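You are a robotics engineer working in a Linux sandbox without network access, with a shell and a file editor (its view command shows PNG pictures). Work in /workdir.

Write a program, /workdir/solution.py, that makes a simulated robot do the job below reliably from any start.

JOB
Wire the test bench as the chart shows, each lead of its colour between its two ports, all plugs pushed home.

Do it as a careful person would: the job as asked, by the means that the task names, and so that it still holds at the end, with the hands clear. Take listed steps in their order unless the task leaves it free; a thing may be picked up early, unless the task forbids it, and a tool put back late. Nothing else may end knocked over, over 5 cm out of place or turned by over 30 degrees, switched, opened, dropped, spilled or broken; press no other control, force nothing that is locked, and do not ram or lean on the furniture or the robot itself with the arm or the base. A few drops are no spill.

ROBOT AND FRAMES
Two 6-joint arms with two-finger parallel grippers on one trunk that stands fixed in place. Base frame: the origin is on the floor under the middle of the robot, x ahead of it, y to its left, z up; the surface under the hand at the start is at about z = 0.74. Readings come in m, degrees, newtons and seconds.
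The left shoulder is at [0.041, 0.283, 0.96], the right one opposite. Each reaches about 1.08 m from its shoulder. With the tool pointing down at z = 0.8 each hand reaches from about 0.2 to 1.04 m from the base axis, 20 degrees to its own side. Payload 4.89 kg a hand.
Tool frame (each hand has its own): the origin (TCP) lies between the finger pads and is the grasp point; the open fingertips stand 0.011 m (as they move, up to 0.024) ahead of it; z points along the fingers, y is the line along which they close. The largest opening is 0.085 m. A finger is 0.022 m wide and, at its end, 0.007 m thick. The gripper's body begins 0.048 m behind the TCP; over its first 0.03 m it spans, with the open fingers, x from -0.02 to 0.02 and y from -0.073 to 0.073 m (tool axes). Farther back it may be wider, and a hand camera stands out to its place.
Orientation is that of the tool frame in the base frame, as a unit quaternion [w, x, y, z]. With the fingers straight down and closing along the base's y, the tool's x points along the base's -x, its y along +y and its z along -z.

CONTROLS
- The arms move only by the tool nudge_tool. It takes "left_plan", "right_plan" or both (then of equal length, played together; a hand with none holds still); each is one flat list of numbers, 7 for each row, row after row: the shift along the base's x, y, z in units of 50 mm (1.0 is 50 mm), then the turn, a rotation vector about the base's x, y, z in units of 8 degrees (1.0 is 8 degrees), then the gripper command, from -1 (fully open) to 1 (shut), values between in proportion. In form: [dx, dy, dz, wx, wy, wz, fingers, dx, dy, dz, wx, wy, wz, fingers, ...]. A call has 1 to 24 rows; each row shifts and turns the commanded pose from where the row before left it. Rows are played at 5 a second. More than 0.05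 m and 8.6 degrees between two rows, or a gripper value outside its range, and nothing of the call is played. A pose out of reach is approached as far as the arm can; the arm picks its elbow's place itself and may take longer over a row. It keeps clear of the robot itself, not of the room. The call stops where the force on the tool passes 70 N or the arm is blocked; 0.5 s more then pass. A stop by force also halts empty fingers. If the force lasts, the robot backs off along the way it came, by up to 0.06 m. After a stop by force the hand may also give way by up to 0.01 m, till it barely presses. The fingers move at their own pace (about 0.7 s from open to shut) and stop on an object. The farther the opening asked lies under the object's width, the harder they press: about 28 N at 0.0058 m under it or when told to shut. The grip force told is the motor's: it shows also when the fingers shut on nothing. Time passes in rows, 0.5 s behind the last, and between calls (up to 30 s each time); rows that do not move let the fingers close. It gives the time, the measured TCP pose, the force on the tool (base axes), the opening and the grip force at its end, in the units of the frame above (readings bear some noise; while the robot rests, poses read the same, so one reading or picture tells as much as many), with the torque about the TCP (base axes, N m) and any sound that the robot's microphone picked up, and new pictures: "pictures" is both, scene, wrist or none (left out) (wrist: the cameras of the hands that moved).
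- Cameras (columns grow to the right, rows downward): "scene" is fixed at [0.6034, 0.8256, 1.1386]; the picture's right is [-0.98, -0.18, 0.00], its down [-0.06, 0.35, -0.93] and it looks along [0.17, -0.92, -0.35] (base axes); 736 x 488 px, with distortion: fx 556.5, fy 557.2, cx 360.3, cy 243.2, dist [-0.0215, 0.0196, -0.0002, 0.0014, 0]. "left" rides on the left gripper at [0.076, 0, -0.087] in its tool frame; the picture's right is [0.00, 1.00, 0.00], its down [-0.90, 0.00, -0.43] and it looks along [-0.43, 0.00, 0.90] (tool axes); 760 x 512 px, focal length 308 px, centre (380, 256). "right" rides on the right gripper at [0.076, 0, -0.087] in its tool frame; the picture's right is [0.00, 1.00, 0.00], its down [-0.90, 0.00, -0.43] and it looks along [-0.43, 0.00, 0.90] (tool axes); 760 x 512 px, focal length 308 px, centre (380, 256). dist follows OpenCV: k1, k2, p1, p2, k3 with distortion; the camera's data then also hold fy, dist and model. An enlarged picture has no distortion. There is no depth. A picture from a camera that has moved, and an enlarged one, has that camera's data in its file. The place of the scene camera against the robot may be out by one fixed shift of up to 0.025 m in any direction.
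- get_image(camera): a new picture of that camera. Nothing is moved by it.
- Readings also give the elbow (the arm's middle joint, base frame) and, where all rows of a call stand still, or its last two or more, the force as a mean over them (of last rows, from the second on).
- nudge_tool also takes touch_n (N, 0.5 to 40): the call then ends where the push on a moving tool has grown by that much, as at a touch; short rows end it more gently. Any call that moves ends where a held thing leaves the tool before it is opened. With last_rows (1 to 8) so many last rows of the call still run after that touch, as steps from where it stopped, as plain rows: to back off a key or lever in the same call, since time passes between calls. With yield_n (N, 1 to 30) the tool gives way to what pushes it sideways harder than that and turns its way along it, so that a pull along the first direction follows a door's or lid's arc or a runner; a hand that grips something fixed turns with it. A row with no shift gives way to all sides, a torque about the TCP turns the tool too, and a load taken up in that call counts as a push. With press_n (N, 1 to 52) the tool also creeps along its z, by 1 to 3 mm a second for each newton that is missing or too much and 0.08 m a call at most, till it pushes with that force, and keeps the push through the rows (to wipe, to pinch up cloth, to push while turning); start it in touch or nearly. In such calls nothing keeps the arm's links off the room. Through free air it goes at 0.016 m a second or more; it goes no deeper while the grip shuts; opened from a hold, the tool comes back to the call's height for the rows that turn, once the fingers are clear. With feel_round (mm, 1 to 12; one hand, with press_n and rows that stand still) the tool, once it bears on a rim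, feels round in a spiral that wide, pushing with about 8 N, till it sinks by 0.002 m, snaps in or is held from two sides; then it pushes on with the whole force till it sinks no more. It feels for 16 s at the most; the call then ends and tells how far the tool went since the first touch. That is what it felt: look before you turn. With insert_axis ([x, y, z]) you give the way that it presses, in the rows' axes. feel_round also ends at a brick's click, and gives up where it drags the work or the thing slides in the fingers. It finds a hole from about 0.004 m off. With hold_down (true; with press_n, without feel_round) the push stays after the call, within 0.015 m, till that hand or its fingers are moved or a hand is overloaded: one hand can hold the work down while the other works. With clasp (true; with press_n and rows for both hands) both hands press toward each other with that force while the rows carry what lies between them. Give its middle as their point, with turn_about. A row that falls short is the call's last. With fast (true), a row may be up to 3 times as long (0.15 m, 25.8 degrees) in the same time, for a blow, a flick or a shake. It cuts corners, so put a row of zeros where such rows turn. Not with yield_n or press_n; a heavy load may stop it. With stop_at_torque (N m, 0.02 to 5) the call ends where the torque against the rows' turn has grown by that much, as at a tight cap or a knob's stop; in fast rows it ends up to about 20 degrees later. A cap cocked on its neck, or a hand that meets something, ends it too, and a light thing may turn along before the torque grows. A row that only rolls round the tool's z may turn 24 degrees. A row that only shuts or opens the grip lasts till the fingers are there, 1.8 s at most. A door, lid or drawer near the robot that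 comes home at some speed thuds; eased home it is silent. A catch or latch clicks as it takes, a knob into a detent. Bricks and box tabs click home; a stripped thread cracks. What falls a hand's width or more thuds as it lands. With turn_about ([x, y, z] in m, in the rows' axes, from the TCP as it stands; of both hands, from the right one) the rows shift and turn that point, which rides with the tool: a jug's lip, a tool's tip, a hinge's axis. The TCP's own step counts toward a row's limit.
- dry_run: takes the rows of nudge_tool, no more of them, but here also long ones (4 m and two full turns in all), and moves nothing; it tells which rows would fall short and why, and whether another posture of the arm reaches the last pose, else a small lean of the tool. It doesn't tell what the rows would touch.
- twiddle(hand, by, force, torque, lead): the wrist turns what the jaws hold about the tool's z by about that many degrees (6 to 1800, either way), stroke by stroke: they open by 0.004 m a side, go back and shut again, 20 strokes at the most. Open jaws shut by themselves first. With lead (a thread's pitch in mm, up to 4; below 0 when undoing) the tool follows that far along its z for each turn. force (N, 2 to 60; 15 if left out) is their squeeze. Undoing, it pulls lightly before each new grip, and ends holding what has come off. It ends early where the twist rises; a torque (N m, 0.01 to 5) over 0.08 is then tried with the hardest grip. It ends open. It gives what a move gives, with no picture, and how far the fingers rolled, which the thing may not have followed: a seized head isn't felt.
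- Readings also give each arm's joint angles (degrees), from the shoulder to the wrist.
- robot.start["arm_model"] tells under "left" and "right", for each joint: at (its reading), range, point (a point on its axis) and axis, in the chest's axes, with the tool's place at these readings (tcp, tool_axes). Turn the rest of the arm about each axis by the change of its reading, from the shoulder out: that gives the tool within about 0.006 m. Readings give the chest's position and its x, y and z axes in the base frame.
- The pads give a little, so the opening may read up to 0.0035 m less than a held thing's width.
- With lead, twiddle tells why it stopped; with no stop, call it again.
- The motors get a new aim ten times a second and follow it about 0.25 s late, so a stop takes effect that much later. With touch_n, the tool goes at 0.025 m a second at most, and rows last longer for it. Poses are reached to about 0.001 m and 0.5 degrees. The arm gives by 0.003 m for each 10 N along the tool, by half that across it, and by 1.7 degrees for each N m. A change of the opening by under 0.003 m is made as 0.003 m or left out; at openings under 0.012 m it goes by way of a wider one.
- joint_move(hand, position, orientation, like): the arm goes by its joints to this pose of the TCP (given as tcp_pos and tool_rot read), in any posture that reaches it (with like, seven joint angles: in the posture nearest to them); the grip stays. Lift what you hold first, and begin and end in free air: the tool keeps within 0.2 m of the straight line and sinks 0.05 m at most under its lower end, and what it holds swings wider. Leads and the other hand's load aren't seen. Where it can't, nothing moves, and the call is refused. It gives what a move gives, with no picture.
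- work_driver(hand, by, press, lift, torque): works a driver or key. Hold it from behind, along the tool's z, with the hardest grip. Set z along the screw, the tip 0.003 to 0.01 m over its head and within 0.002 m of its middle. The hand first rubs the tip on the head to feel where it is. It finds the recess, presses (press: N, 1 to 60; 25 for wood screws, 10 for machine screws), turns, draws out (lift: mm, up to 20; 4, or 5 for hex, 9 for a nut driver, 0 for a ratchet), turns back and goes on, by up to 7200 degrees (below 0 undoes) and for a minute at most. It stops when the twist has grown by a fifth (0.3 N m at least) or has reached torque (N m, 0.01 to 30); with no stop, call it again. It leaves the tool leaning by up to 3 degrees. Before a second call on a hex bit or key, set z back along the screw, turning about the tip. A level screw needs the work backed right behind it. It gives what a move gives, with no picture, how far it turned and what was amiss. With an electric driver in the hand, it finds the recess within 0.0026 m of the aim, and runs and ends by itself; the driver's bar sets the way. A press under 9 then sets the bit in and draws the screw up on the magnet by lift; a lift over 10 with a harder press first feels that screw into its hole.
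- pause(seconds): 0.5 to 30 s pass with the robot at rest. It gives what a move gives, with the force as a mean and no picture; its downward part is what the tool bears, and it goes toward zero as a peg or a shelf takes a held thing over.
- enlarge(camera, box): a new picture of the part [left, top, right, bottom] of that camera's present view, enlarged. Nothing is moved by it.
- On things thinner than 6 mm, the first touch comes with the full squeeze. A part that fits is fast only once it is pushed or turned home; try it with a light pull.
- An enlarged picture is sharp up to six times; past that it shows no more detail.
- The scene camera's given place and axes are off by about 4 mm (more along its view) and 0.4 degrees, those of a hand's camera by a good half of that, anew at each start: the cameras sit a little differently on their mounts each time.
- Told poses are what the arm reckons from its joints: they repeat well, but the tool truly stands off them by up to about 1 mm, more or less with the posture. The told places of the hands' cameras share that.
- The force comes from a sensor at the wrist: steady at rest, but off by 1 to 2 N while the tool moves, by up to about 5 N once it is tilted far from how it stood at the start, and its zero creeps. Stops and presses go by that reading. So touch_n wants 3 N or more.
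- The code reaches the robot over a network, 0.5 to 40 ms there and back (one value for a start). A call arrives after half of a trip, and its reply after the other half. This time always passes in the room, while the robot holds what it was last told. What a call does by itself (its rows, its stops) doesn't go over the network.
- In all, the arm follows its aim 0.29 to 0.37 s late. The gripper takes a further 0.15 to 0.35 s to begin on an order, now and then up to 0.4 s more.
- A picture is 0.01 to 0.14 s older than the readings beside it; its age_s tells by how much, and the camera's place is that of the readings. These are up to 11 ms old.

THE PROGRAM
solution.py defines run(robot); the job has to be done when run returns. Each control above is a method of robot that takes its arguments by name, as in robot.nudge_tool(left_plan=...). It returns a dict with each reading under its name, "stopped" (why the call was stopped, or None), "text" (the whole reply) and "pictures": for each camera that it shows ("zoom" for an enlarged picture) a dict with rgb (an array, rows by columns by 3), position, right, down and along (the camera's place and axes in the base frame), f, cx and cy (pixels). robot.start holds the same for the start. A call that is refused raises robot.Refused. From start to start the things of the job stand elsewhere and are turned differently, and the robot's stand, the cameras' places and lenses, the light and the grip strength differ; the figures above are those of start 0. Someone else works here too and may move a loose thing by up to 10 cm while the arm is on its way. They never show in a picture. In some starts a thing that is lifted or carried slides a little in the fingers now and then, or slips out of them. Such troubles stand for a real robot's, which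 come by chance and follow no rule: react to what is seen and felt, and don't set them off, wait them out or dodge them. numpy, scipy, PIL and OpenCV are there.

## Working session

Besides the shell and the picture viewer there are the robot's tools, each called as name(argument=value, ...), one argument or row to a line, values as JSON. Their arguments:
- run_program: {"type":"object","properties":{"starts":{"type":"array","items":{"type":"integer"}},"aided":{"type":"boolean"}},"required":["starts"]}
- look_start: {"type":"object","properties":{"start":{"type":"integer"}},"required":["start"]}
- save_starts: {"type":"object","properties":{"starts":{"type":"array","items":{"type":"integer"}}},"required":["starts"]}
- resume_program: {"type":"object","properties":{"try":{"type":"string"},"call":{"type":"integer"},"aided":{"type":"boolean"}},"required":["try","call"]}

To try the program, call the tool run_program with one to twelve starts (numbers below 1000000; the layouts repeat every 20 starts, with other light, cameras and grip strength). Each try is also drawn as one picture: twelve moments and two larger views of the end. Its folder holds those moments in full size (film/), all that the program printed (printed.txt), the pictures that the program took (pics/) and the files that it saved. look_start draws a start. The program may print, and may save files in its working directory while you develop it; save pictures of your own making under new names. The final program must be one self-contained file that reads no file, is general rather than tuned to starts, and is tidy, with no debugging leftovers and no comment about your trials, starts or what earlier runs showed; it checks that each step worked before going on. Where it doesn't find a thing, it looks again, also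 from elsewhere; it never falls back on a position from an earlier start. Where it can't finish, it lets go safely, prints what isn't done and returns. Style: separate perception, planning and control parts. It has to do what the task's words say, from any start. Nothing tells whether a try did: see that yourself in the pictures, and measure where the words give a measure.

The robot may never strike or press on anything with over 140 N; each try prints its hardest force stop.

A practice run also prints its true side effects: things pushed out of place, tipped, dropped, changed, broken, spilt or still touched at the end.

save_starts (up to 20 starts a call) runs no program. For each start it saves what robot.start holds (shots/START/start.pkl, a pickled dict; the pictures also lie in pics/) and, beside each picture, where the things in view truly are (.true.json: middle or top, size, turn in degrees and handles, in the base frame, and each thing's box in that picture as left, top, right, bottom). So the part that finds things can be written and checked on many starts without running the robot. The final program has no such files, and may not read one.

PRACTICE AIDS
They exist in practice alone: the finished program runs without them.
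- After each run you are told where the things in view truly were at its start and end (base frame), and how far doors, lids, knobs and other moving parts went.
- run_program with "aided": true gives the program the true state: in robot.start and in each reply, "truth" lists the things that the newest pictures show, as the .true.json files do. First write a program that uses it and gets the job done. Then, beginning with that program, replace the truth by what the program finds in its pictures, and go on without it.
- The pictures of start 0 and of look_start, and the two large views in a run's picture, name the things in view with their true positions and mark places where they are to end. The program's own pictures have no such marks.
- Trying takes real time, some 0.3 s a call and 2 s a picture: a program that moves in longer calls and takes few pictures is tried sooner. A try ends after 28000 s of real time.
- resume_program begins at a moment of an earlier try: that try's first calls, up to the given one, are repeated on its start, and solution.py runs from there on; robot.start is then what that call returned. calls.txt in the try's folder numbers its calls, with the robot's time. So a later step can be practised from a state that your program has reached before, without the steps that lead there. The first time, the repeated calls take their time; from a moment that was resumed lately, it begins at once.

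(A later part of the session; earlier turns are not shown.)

```bash
cd /workdir; wc -l src/* dev/*
```

```text
  243 src/00_parts.py
  186 src/10_views.py
  184 src/20_survey.py
  138 src/30_leads.py
   69 src/50_reach.py
  199 src/55_plan.py
   96 src/60_arm.py
  218 src/70_job.py
    8 dev/build.py
   69 dev/explib.py
   10 dev/geo.py
   36 dev/lib.py
   13 dev/mont.py
   21 dev/ortho20.py
   23 dev/plan_test.py
   17 dev/t1.py
   63 dev/tail.py
   19 dev/x_profile.py
   32 dev/x_survey.py
 1644 total
```

```bash
cd /workdir; cat src/00_parts.py src/10_views.py
```

```text
"""Wire the test bench: four charging leads and four test leads, sixteen plugs.

The program surveys the bench with the hand cameras, reads from the chart which phone
belongs to which hub port, and then wires one lead after the other.  A lead is lifted
clear of the rest by one plug and laid down again so that its other end lies free; each
plug is measured in the fingers, lined up with its port and pushed until it snaps home.

All places are in the bench frame: x toward the devices, y along them to the left, z up
from the table top.  Lengths are in metres, angles in degrees.
"""
import itertools
from dataclasses import dataclass, field, replace

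import cv2
import numpy as np
from scipy import ndimage, optimize
from scipy.spatial.transform import Rotation


# ======================================================================================
# What is known of the parts and the robot
# ======================================================================================

@dataclass(frozen=True)
class PlugType:
    """A plug's body and metal tip.  Its frame: origin at the body's front, x along the tip."""
    name: str
    length: float
    width: float
    height: float
    tip_length: float
    tip_width: float
    tip_height: float


WIDE = PlugType("wide", 0.024, 0.016, 0.008, 0.009, 0.012, 0.0045)
NARROW = PlugType("narrow", 0.022, 0.012, 0.0065, 0.0065, 0.00825, 0.0025)
TEST = PlugType("test", 0.026, 0.010, 0.009, 0.014, 0.0035, 0.0035)

SLEEVE_LENGTH = 0.009       # the strain relief behind a plug's body
CABLE_LENGTH = 0.295        # from sleeve to sleeve
CABLE_RADIUS = 0.00175
EDGE_RADIUS = 0.0015        # of a plug's body
PORT_PLAY = 0.0006          # between a tip and its hole, and also the width of the hole's rim
SOCKET_RING = 0.0075        # radius of the coloured ring round a test socket
PORT_HEIGHT = 0.040
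DEVICE_HEIGHT = 0.061
PHONE_HEIGHT = 0.047
ROW_ENDS = (0.048, 0.032)   # how far the devices reach beyond the first and the last port
TABLE_HEIGHT = 0.74

# Colours as they show beside a table top of colour TABLE_RGB.
TABLE_RGB = np.array([125.0, 157.0, 183.0])
LEAD_RGB = {"white": (235, 232, 232), "red": (200, 55, 52), "black": (42, 40, 43),
            "yellow": (220, 178, 62), "blue": (45, 85, 175)}
PHONE_RGB = {"red": (200, 55, 52), "yellow": (220, 178, 55), "green": (55, 150, 75),
             "pink": (228, 150, 185)}
TEST_COLOURS = ("red", "black", "yellow", "blue")

# The gripper, in the tool frame.
FULL_OPENING = 0.085
PAD_HALF_WIDTH = 0.011
PAD_THICKNESS = 0.0072
PAD_CORNER = 0.0052
TIP_REACH = 0.0243          # of nearly shut fingertips, ahead of the TCP
OPEN_TIP_REACH = 0.011
CAMERA_PLACE = np.array([0.076, 0.0, -0.087])
CAMERA_AXES = np.array([[0.0, 1.0, 0.0], [-0.902, 0.0, -0.431], [-0.431, 0.0, 0.902]])
CAMERA_SIZE = (760, 512)
CAMERA_FOCAL = 308.5
CLEAR_ROWS = 296            # picture rows above the open fingers
ARM_GIVE = 0.0003           # metres for each newton
PARKING_PLACE = np.array([0.40, 0.33, 1.06])    # of the idle left hand, in the base frame


class Setback(Exception):
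    """A step did not work; the hand is to let go and the job to go on from a fresh look."""


# ======================================================================================
# Geometry
# ======================================================================================

FORWARD, LEFT, UP = np.eye(3)


def unit(vectors):
    return vectors / np.linalg.norm(vectors, axis=-1, keepdims=True)


def wrap(angle):
    return (angle + 180.0) % 360.0 - 180.0


def heading(yaw):
    """The level unit vector(s) of that yaw."""
    radians = np.radians(yaw)
    return np.stack([np.cos(radians), np.sin(radians), np.zeros_like(radians)], axis=-1)


def turned(yaw, pitch=0.0, roll=0.0):
    """Axes (columns) turned by yaw, rolled about the new x, then pitched nose down."""
    return Rotation.from_euler("ZXY", [yaw, roll, pitch], degrees=True).as_matrix()


@dataclass(frozen=True)
class Pose:
    """A place of the TCP.  The fingers lean by `tilt` toward `yaw`, with the camera behind."""
    position: np.ndarray
    yaw: float = 0.0
    tilt: float = 0.0
    roll: float = 0.0

    @property
    def axes(self):
        return turned(self.yaw, 180.0 - self.tilt, self.roll)

    def shifted(self, shift):
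        return replace(self, position=self.position + shift)

    def at_height(self, z):
        return replace(self, position=np.array([*self.position[:2], z]))

    def toward(self, other, share):
        def mix(a, b):
            return a + (b - a) * share
        return Pose(mix(self.position, other.position), mix(self.yaw, other.yaw),
                    mix(self.tilt, other.tilt), mix(self.roll, other.roll))


def placing(tool_point, place, yaw=0.0, tilt=0.0, roll=0.0):
    """The pose that brings a point of the tool to that place."""
    pose = Pose(np.asarray(place, float), yaw, tilt, roll)
    return pose.shifted(-pose.axes @ tool_point)


class Frame:
    """The bench frame, as seen from the robot's base frame."""

    def __init__(self, yaw):
        self.yaw = yaw
        self.axes = turned(yaw)

    def vector(self, base_vector):
        return np.asarray(base_vector, float) @ self.axes

    def point(self, base_point):
        return self.vector(base_point) - TABLE_HEIGHT * UP

    def to_base(self, vector):
        return self.axes @ vector


@dataclass(eq=False)
class Port:
    """A socket on a device's face, and whether a plug is home in it."""
    kind: PlugType
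    position: np.ndarray
    rgb: np.ndarray
    score: float
    name: str = ""
    filled: bool = False

    def ahead(self, distance):
        """The point that far in front of the port."""
        return self.position - distance * FORWARD

    @property
    def cable_end(self):
        """Where the cable leaves a plug that is home here."""
        return self.ahead(self.kind.length + SLEEVE_LENGTH)


@dataclass(eq=False)
class Link:
    """One line of the chart."""
    colour: str
    ports: tuple

    @property
    def open_ports(self):
        return [port for port in self.ports if not port.filled]

    def other(self, port):
        return self.ports[port is self.ports[0]]

    def __str__(self):
        return f"{self.colour} lead from {self.ports[0].name} to {self.ports[1].name}"


@dataclass
class Bench:
    """The table's front edge and ends, and the row of devices.  A wall adjoins the right end."""
    front: float
    right: float
    left: float
    face: float = None
    ports: list = field(default_factory=list)

    @property
    def middle(self):
        return (self.left + self.right) / 2

    def edge_distance(self, points):
        """How far these points lie inside the table's open edges."""
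        return np.minimum(points[..., 0] - self.front, self.left - points[..., 1])

    def in_row(self, points, margin=0.0):
        """Whether these points lie on or over the row of devices, or within that margin of it."""
        ends = [port.position[1] for port in self.ports]
        return ((points[..., 0] > self.face - margin) & (points[..., 1] < max(ends) + ROW_ENDS[0] + margin)
                & (points[..., 1] > min(ends) - ROW_ENDS[1] - margin))


@dataclass
class Plug:
    """A plug that lies on the table; `position` is the middle of its body."""
    colour: str
    kind: PlugType
    position: np.ndarray
    yaw: float
    score: float

    def point(self, along):
        """The point of its axis that far ahead of the body's front."""
        return self.position + heading(self.yaw) * (self.kind.length / 2 + along)

    @property
    def cable_end(self):
        return self.point(-self.kind.length - SLEEVE_LENGTH)


@dataclass
class Hold:
    """A plug in the fingers: its front in the tool frame, and the tool's tilt that makes it level."""
    colour: str
    kind: PlugType
    front: np.ndarray
    tilt: float

    def pose_at(self, port, standoff, roll=0.0):
        """The pose that lines the plug up with a port, with its tip that far in front of it."""
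        return placing(self.front, port.ahead(standoff + self.kind.tip_length), 0.0, self.tilt, roll)

# ======================================================================================
# Perception: pictures
# ======================================================================================

def sample(image, pixels, outside=0.0):
    """The image's values at these (column, row) places."""
    pixels = np.asarray(pixels, np.float32)
    count = pixels.size // 2
    sheet = np.zeros((-(-count // 1024) * 1024, 2), np.float32)
    sheet[:count] = pixels.reshape(-1, 2)
    values = cv2.remap(image, sheet.reshape(-1, 1024, 2), None, cv2.INTER_LINEAR,
                       borderValue=(outside,) * 4)
    return values.reshape(len(sheet), -1)[:count].reshape(pixels.shape[:-1] + image.shape[2:])


def smooth(image, sigma):
    return cv2.GaussianBlur(np.asarray(image, np.float32), (0, 0), sigma)


def chroma(rgb):
    """Colour without brightness: the logarithms of green and blue over red."""
    logs = np.log(np.asarray(rgb, np.float32) + 4.0)
    return logs[..., 1:] - logs[..., :1]


class View:
    """A hand camera's picture with its place in the bench frame."""

    def __init__(self, picture, frame, clear_rows=None):
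        self.rgb = np.asarray(picture["rgb"], np.float32)
        self.eye = frame.point(picture["position"])
        self.axes = frame.vector([picture["right"], picture["down"], picture["along"]])
        self.focal = picture["f"]
        self.centre = np.array([picture["cx"], picture["cy"]]) - 0.5
        self.clear_rows = clear_rows or len(self.rgb)

    def corrected(self, mount_error, tool_axes):
        """Take the camera's measured shift and roll on its mount into account."""
        self.eye = self.eye + tool_axes @ mount_error[:3]
        self.axes = Rotation.from_rotvec(mount_error[3] * tool_axes[:, 2], degrees=True).apply(self.axes)
        return self

    def project(self, points):
        local = (points - self.eye) @ self.axes.T
        return self.centre + self.focal * local[..., :2] / np.maximum(local[..., 2:], 1e-3)

    def shows(self, points):
        pixels = self.project(points)
        return ((pixels >= 1) & (pixels <= (self.rgb.shape[1] - 2, self.clear_rows - 2))).all(-1)

    def colours(self, points):
        return sample(self.rgb, self.project(points))

    def on_table(self, pixels):
        """Where the rays of these pixels meet the table top's plane."""
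        rays = (pixels - self.centre) / self.focal @ self.axes[:2] + self.axes[2]
        return self.eye - rays * self.eye[2] / np.minimum(rays[..., 2:], -1e-3)


class Grid:
    """A level raster: rows run along x, columns along y."""

    def __init__(self, low, high, step, z=0.0):
        self.low, self.step, self.z = np.asarray(low[:2], float), step, z
        self.x, self.y = (np.arange(a, b, step) for a, b in zip(low[:2], high[:2]))
        self.points = np.stack(np.broadcast_arrays(self.x[:, None], self.y, z), axis=-1)

    def read(self, layer, points, outside=0.0):
        return sample(layer, (points[..., 1::-1] - self.low[::-1]) / self.step, outside)

    def picture(self, views):
        """The views laid on the raster, and where they cover it."""
        rgb = np.zeros(self.points.shape, np.float32)
        seen = np.zeros(rgb.shape[:2], bool)
        for view in views:
            fresh = view.shows(self.points) & ~seen
            if fresh.any():
                rgb[fresh] = view.colours(self.points[fresh])
                seen |= fresh
        return rgb, seen


def table_colour(rgb):
    """The colour of the light blue table top among these pixels, or None if it is not there."""
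    pixels = rgb.reshape(-1, 3)[::5]
    tint = chroma(pixels)
    bluish = (tint[:, 0] > 0.06) & (tint[:, 1] > 0.1) & (pixels.sum(1) > 150)
    if bluish.sum() < 200:
        return None
    pixels, blueness = pixels[bluish], tint[bluish].sum(1)
    return np.median(pixels[blueness > np.percentile(blueness, 75) - 0.15], axis=0)


def is_table(rgb, table):
    """Which pixels show bare table, lit or shaded (shade is a little bluer)."""
    tint = chroma(rgb) - chroma(table)
    return ((np.abs(tint[..., 0] - 0.01) < 0.09) & (np.abs(tint[..., 1] - 0.05) < 0.17)
            & (rgb.sum(-1) > 0.3 * table.sum()))


def table_mask(view):
    """The table top in the clear part of a view, with the leads on it closed over."""
    rgb = smooth(view.rgb, 1.5)[:view.clear_rows]
    table = table_colour(rgb)
    if table is None:
        return np.zeros(rgb.shape[:2], bool)
    mask = ndimage.binary_opening(is_table(rgb, table), iterations=2)
    mask = cv2.morphologyEx(mask.astype(np.uint8), cv2.MORPH_CLOSE, np.ones((21, 21), np.uint8))
    labels, count = ndimage.label(mask)
    sizes = np.bincount(labels.ravel(), minlength=2)[1:]
    return labels == 1 + sizes.argmax()


def fit_outline(view, image, outline, placed, start, spread, reaches):
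    """Move a model's outline onto the edges at which `image` falls off outward.

    `outline(values)` gives short pieces of the outline as pairs of the model's points, which
    run clockwise round it in the picture, and `placed(values, points)` puts such points in
    the bench frame.  `spread` is how well `start` is known, and `reaches` how many pixels
    the rounds search.  Returns the values and the share of the outline that lies on an edge.
    """
    image, start, spread = smooth(image, 1.0), np.array(start, float), np.array(spread, float)
    values = start.copy()
    for reach in reaches:
        pieces = outline(values)
        ends = view.project(placed(values, pieces))
        pixels, outward = ends.mean(1), unit(ends[:, 1] - ends[:, 0])[:, ::-1] * (1, -1)
        steps = np.arange(-reach - 1, reach + 1.25, 0.5)
        profiles = sample(image, pixels[:, None] + steps[:, None] * outward[:, None], np.nan)
        fall, steps = np.nan_to_num(profiles[:, :-4] - profiles[:, 4:]).clip(0), steps[2:-2]
        peak = steps[(fall * np.exp(-(steps / reach) ** 2)).argmax(1)]
        near = fall ** 3 * (np.abs(steps - peak[:, None]) <= 1.5)
        offsets = (near * steps).sum(1) / (near.sum(1) + 1e-9)
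        strength = np.minimum(fall.max(1) / (np.percentile(fall.max(1), 60) + 1e-9), 1.0)
        moved = [view.project(placed(values + 0.01 * change, pieces)).mean(1) for change in np.diag(spread)]
        slopes = ((moved - pixels) * outward).sum(-1).T / 0.01
        step = np.zeros(len(values))
        for _ in range(8):
            misses = offsets - slopes @ step
            weights = 0.1 * strength / (1 + (misses / (0.3 * reach)) ** 2) ** 2
            step = np.linalg.solve((slopes.T * weights) @ slopes + np.eye(len(values)),
                                   slopes.T @ (weights * offsets) + (start - values) / spread)
        values = values + step * spread
    return values, float(np.mean((np.abs(misses) < 1.5) & (strength > 0.3)))


def pieces_of(first, last, count):
    """A line cut into so many pieces, each a pair of points."""
    points = np.linspace(np.array(first, float), np.array(last, float), count + 1)
    return np.stack([points[:-1], points[1:]], axis=1)


def best_outline_match(view, image, pieces, placed, trials):
    """Of these trial values, those that put the outline on the steepest edges."""
    ends = view.project(np.array([placed(values, pieces) for values in trials]))
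    pixels, outward = ends.mean(2), 4.0 * unit(ends[:, :, 1] - ends[:, :, 0])[..., ::-1] * (1, -1)
    image = smooth(image, 3.0)
    fall = sample(image, pixels - outward, np.nan) - sample(image, pixels + outward, np.nan)
    return trials[np.nan_to_num(fall).clip(-40, 40).mean(1).argmax()]


def measure_mount(view, tcp, tool_axes, gap):
    """How the camera sits off its told place, from the outline of the open fingers.

    Returns its shift in tool axes and its roll about the tool's z, and the share of the
    outline that was found.
    """
    tip, half, inner = OPEN_TIP_REACH, PAD_HALF_WIDTH, -gap / 2
    corner_x, corner_z = half - 0.17 * PAD_CORNER, tip - 0.45 * PAD_CORNER
    finger = np.concatenate([
        pieces_of((corner_x, inner - 0.005, corner_z), (corner_x, inner - 0.001, corner_z), 20),
        pieces_of((0.4 * half, inner, tip), (-0.4 * half, inner, tip), 20),
        pieces_of((-half, inner, tip - 0.007), (-half, inner, tip - 0.034), 20)])
    pieces = np.concatenate([finger, finger[:, ::-1] * (1, -1, 1)])

    def placed(error, points):
        from_eye = points - CAMERA_PLACE - error[:3]
        from_eye = from_eye - np.radians(error[3]) * np.cross(UP, from_eye)
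        return tcp + (CAMERA_PLACE + from_eye) @ tool_axes.T

    darkness = -view.rgb[..., 2]
    span = np.arange(-0.009, 0.0091, 0.001)
    trials = np.array(list(itertools.product(span, span, span, [0.0])))
    start = best_outline_match(view, darkness, pieces[::3], placed, trials)
    return fit_outline(view, darkness, lambda _: pieces, placed, start, [0.004] * 3 + [0.3], (10, 6, 4, 3, 3))
```

```bash
cd /workdir; cat src/60_arm.py src/70_job.py
```

```text
# ======================================================================================
# Control: the arms
# ======================================================================================

class Arm:
    """One arm with its gripper and camera."""

    def __init__(self, robot, side, frame):
        self.robot, self.side, self.frame = robot, side, frame
        self.kinematics = Kinematics(robot.start, side, frame)
        self.reply = robot.start
        self.opening = FULL_OPENING
        self.mount_error = np.zeros(4)

    def reading(self, name):
        return self.reply[f"{self.side}_{name}"]

    @property
    def position(self):
        return self.frame.point(self.reading("tcp_pos"))

    @property
    def axes(self):
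        w, *xyz = self.reading("tool_rot")
        return self.frame.axes.T @ Rotation.from_quat([*xyz, w]).as_matrix()

    @property
    def pose(self):
        yaw, roll, pitch = Rotation.from_matrix(self.axes).as_euler("ZXY", degrees=True)
        return self.kinematics.unwound(Pose(self.position, yaw, wrap(180.0 - pitch), roll))

    @property
    def force(self):
        return self.frame.vector(self.reading("contact_force"))

    @property
    def gap(self):
        return self.reading("finger_gap")

    def heard(self, sound):
        return any("heard" in line and sound in line for line in self.reply["text"].splitlines())

    def play(self, steps, rest=0, **options):
        """Play (shift, turn) steps and then so many rows at rest.  Tells whether all ran."""
        grip = float(1.0 - 2.0 * self.opening / FULL_OPENING)
        rows = [[*self.frame.to_base(shift) / 0.05, *self.frame.to_base(turn) / 8.0, grip]
                for shift, turn in steps + [(np.zeros(3), np.zeros(3))] * rest]
        for first in range(0, len(rows), 24):
            plan = [float(value) for row in rows[first:first + 24] for value in row]
            self.reply = self.robot.nudge_tool(**{f"{self.side}_plan": plan}, **options)
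            if self.reply["stopped"]:
                return False
        return True

    def steps(self, poses, stride):
        """The steps that lead from the present pose through these."""
        steps, last = [], self.pose
        for goal in map(self.kinematics.unwound, poses):
            angle = abs(goal.yaw - last.yaw) + np.hypot(goal.tilt - last.tilt, goal.roll - last.roll)
            count = int(np.ceil(max(np.linalg.norm(goal.position - last.position) / stride, angle / 7.5)))
            stations = [last.toward(goal, share) for share in np.linspace(0.0, 1.0, count + 1)]
            steps += [(b.position - a.position,
                       Rotation.from_matrix(b.axes @ a.axes.T).as_rotvec(degrees=True))
                      for a, b in zip(stations, stations[1:])]
            last = goal
        return steps

    def move(self, *poses, stride=0.045, rest=1):
        if not self.play(self.steps(poses, stride), rest):
            raise Setback(f"the {self.side} arm was stopped: {self.reply['stopped']}")

    def feel(self, pose, force, stride=0.002):
        """Move toward the pose until the push has grown by that force.  Tells whether it did."""
        return not self.play(self.steps([pose], stride), touch_n=force)

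    def set_opening(self, opening):
        self.opening = opening
        self.play([], rest=2)

    def look(self):
        picture, = self.robot.get_image(camera=self.side)["pictures"].values()
        return View(picture, self.frame, CLEAR_ROWS).corrected(self.mount_error, self.axes)

    def zoom(self, middle, factor):
        """An enlarged view round that pixel."""
        half = np.array(CAMERA_SIZE) / (2 * factor)
        middle = np.clip(middle, half, CAMERA_SIZE - half)
        box = [int(round(value)) for value in (*middle - half, *middle + half)]
        picture, = self.robot.enlarge(camera=self.side, box=box)["pictures"].values()
        return View(picture, self.frame).corrected(self.mount_error, self.axes)

    def zoom_at(self, point, factor):
        local = CAMERA_AXES @ ((point - self.position) @ self.axes - CAMERA_PLACE)
        return self.zoom(np.array(CAMERA_SIZE) / 2 + CAMERA_FOCAL * local[:2] / local[2], factor)


# ======================================================================================
# Control: the job
# ======================================================================================

class Job:
    """Surveys the bench and wires it."""

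    def __init__(self, robot):
        pictures = [robot.start["pictures"][side] for side in ("left", "right")]
        self.frame = Frame(find_front_edge([View(picture, Frame(0.0), CLEAR_ROWS) for picture in pictures]))
        self.views = [View(picture, self.frame, CLEAR_ROWS) for picture in pictures]
        self.bench, _ = measure_bench(self.views)
        self.arms = [Arm(robot, side, self.frame) for side in ("left", "right")]
        self.planner = Planner(self.bench, self.arms)
        self.arm, self.links = None, []

    # ---- getting about

    def go(self, goal):
        self.arm.move(*self.planner.route(self.arm, self.arm.pose, goal))

    def park(self, arm):
        place = PARKING_PLACE * (1.0, 1.0 if arm.side == "left" else -1.0, 1.0)
        arm.move(*self.planner.route(arm, arm.pose, Pose(self.frame.point(place), -self.frame.yaw)))

    def use(self, arm):
        """Go on with this arm; the other one gets out of its way."""
        if arm is not self.arm:
            self.park(next(other for other in self.arms if other is not arm))
            self.arm = arm
            if not arm.mount_error.any():
                self.calibrate()

    def calibrate(self):
        """Measure how the camera sits, with the open fingers against the bare table."""
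        arm, bench = self.arm, self.bench
        own = np.clip(arm.position[1], bench.right + 0.3, bench.left - 0.15)
        fits = []
        for shift in (0.0, 0.06, -0.06):
            self.go(placing(CAMERA_PLACE, [bench.front - 0.02, own + shift, 0.21]))
            fits.append(measure_mount(arm.zoom((380, 345), 2.5), arm.position, arm.axes, arm.gap))
            if fits[-1][1] > 0.75:
                break
        arm.mount_error = max(fits, key=lambda fit: fit[1])[0]

    def look_from(self, eye, tilt, slack):
        arm, pose = self.planner.viewpoint(np.array(eye), tilt, slack, self.arm)
        self.use(arm)
        arm.opening = FULL_OPENING
        self.go(pose)
        return arm

    def overlook(self, y):
        return self.look_from([self.bench.front + 0.02, y, 0.40], 6.0, 0.18)

    def scan(self, y):
        arm, bench = self.overlook(y), self.bench
        views = [arm.zoom((column, 160), 1.9) for column in (200, 560)]
        y = views[0].eye[1]
        return Scan(views, bench, (bench.front, max(y - 0.45, bench.right)),
                    (bench.face + 0.04, min(y + 0.45, bench.left)), 0.0006)

    # ---- the survey

    def survey_table(self):
        for _ in range(3):
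            for y in (self.bench.left - 0.28, self.bench.right + 0.28):
                self.views.append(self.overlook(y).look())
            self.bench, whole = measure_bench(self.views[2:])
            self.planner.bench = self.bench
            if whole and self.bench.face:
                return
        raise Setback("the ends of the table and the row of devices were not found")

    def survey_ports(self):
        bench, sightings = self.bench, []
        for height, margin in ((0.24, 0.13), (0.20, 0.06), (0.28, 0.10)):
            for y in np.linspace(bench.left - margin, bench.right + margin, 7):
                arm = self.look_from([bench.face - 0.21, y, height], 18.0, 0.24)
                sightings += find_ports(arm.zoom_at(np.array([bench.face, y, PORT_HEIGHT]), 3.8), bench)
            bench.ports = settle_ports(sightings)
            if [sum(port.kind is kind for port in bench.ports) for kind in (WIDE, NARROW, TEST)] == [4, 4, 8]:
                bench.face = float(np.median([port.position[0] for port in bench.ports]))
                return
        raise Setback("not all sixteen ports were found")

    def survey_chart(self):
        """The phones' colours in the order of the hub's ports."""
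        bench = self.bench
        for shift, height in ((0.1, 0.33), (-0.1, 0.30), (0.3, 0.33), (0.0, 0.38), (-0.25, 0.33)):
            arm = self.look_from([bench.front + 0.05, bench.middle + shift, height], 47.0, 0.2)
            for column in (380, 190, 570):
                colours = read_chart(arm.zoom((column, 190), 2.0))
                if colours:
                    return colours
        raise Setback("the chart could not be read")

    def survey(self):
        self.survey_table()
        self.survey_ports()
        self.links = chart_links(self.bench.ports, self.survey_chart())

    # ---- one plug

    def look_closely(self, plug):
        """The plug as it lies now, from a close view."""
        self.arm.opening = plug.kind.width + GRASP_PLAY
        self.go(close_look_pose(plug))
        scan = Scan([self.arm.zoom_at(plug.position, 2.8)], self.bench,
                    plug.position - 0.05, plug.position + 0.05, 0.0003)
        for seen in scan.plugs:
            if (seen.colour, seen.kind) == (plug.colour, plug.kind) and abs(wrap(seen.yaw - plug.yaw)) < 25 \
                    and np.linalg.norm(seen.position - plug.position) < 0.012:
                return seen
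        raise Setback("the plug has moved")

    def touch_down(self, pose):
        """Lower the fingertips until they just clear the table.  Returns how high it was felt."""
        arm = self.arm
        arm.move(pose.shifted(0.03 * UP), pose.shifted(0.012 * UP), stride=0.025)
        if not arm.feel(pose.shifted(-0.007 * UP), 4.0):
            raise Setback("the table was not felt")
        height = arm.position[2] - pose.position[2]
        arm.play([((0.0007 + ARM_GIVE * max(arm.force[2], 0.0)) * UP, np.zeros(3))], rest=1)
        return height

    def grasp(self, plug):
        arm, plug = self.arm, self.look_closely(plug)
        height = self.touch_down(grasp_pose(plug))
        arm.set_opening(0.0)
        if abs(arm.gap - plug.kind.width) > 0.0014:
            raise Setback("the fingers do not hold the plug by its sides")
        return hold_of(replace(plug, position=plug.position + height * UP), arm.pose)

    def aim(self, hold, port, roll):
        """Line the tip up with the port, just in front of it."""
        arm = self.arm
        for reach in (0.006, 0.003):
            position, clearness = locate_port(arm.zoom_at(port.position, 5.0), port, reach)
            if clearness > 0.45:
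                port.position = position
            arm.move(hold.pose_at(port, NEAR_STANDOFF if reach > 0.003 else 0.007, roll), stride=0.02)
        arm.move(hold.pose_at(port, 0.003, roll))

    def push(self, hold, port, roll):
        arm = self.arm
        arm.feel(hold.pose_at(port, -port.kind.tip_length - 0.011, roll), 26.0, stride=0.0012)
        return arm.heard("snap")

    def ease_off(self):
        """Take back the arm's give, so that it presses no more."""
        for _ in range(2):
            if np.linalg.norm(self.arm.force) > 4.0:
                self.arm.play([(ARM_GIVE * self.arm.force[0] * FORWARD, np.zeros(3))], rest=1)

    def let_go(self):
        arm = self.arm
        arm.set_opening(min(arm.gap + GRASP_PLAY, FULL_OPENING))
        arm.move(arm.pose.shifted(-0.06 * arm.axes[:, 2]), stride=0.025, rest=0)

    def plug_in(self, plan):
        self.use(plan.arm)
        arm = plan.arm
        hold = self.grasp(plan.plug)
        arm.move(*plan.carry, stride=0.035)
        self.aim(hold, plan.port, plan.roll)
        plan.port.filled = self.push(hold, plan.port, plan.roll)
        self.ease_off()
        if not plan.port.filled:
            arm.move(hold.pose_at(plan.port, FAR_STANDOFF, plan.roll), stride=0.01)
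            raise Setback("the plug did not go in")
        self.let_go()

    # ---- the leads

    def start_lead(self, links):
        scan = self.scan(np.mean([port.position[1] for link in self.links for port in link.ports
                                  if (link.colour == "white") == (links[0].colour == "white")]))
        plan = next(self.planner.first_plugs(scan, links), None)
        if plan is None:
            raise Setback("no plug lies free")
        self.before, self.landing = scan.plugs, plan.landing
        self.plug_in(plan)

    def finish_lead(self, link):
        port, = link.open_ports
        home = link.other(port)
        scan = self.scan((home.position[1] + self.landing[1]) / 2)
        plugs = [plug for plug in scan.plugs if (plug.colour, plug.kind) == (link.colour, port.kind)]
        doubts = scan.trace(link.colour, home.cable_end, 180.0, plugs)
        plan = self.planner.second_plug(scan, plugs[doubts.argmin()], link) if plugs else None
        if plan is None:
            raise Setback("the lead's other plug does not lie free")
        self.plug_in(plan)

    def wire(self, links):
        for _ in range(12):
            started = [link for link in links if len(link.open_ports) == 1]
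            fresh = [link for link in links if len(link.open_ports) == 2]
            try:
                if started:
                    self.finish_lead(started[0])
                elif fresh:
                    self.start_lead(fresh)
                else:
                    return
            except Setback as setback:
                print(f"trying again: {setback}")
                self.let_go()


def run(robot):
    job = Job(robot)
    job.survey()
    job.wire([link for link in job.links if link.colour != "white"])
    job.wire([link for link in job.links if link.colour == "white"])
    job.park(job.arm)
    print(sum(not link.open_ports for link in job.links), "leads done")
```

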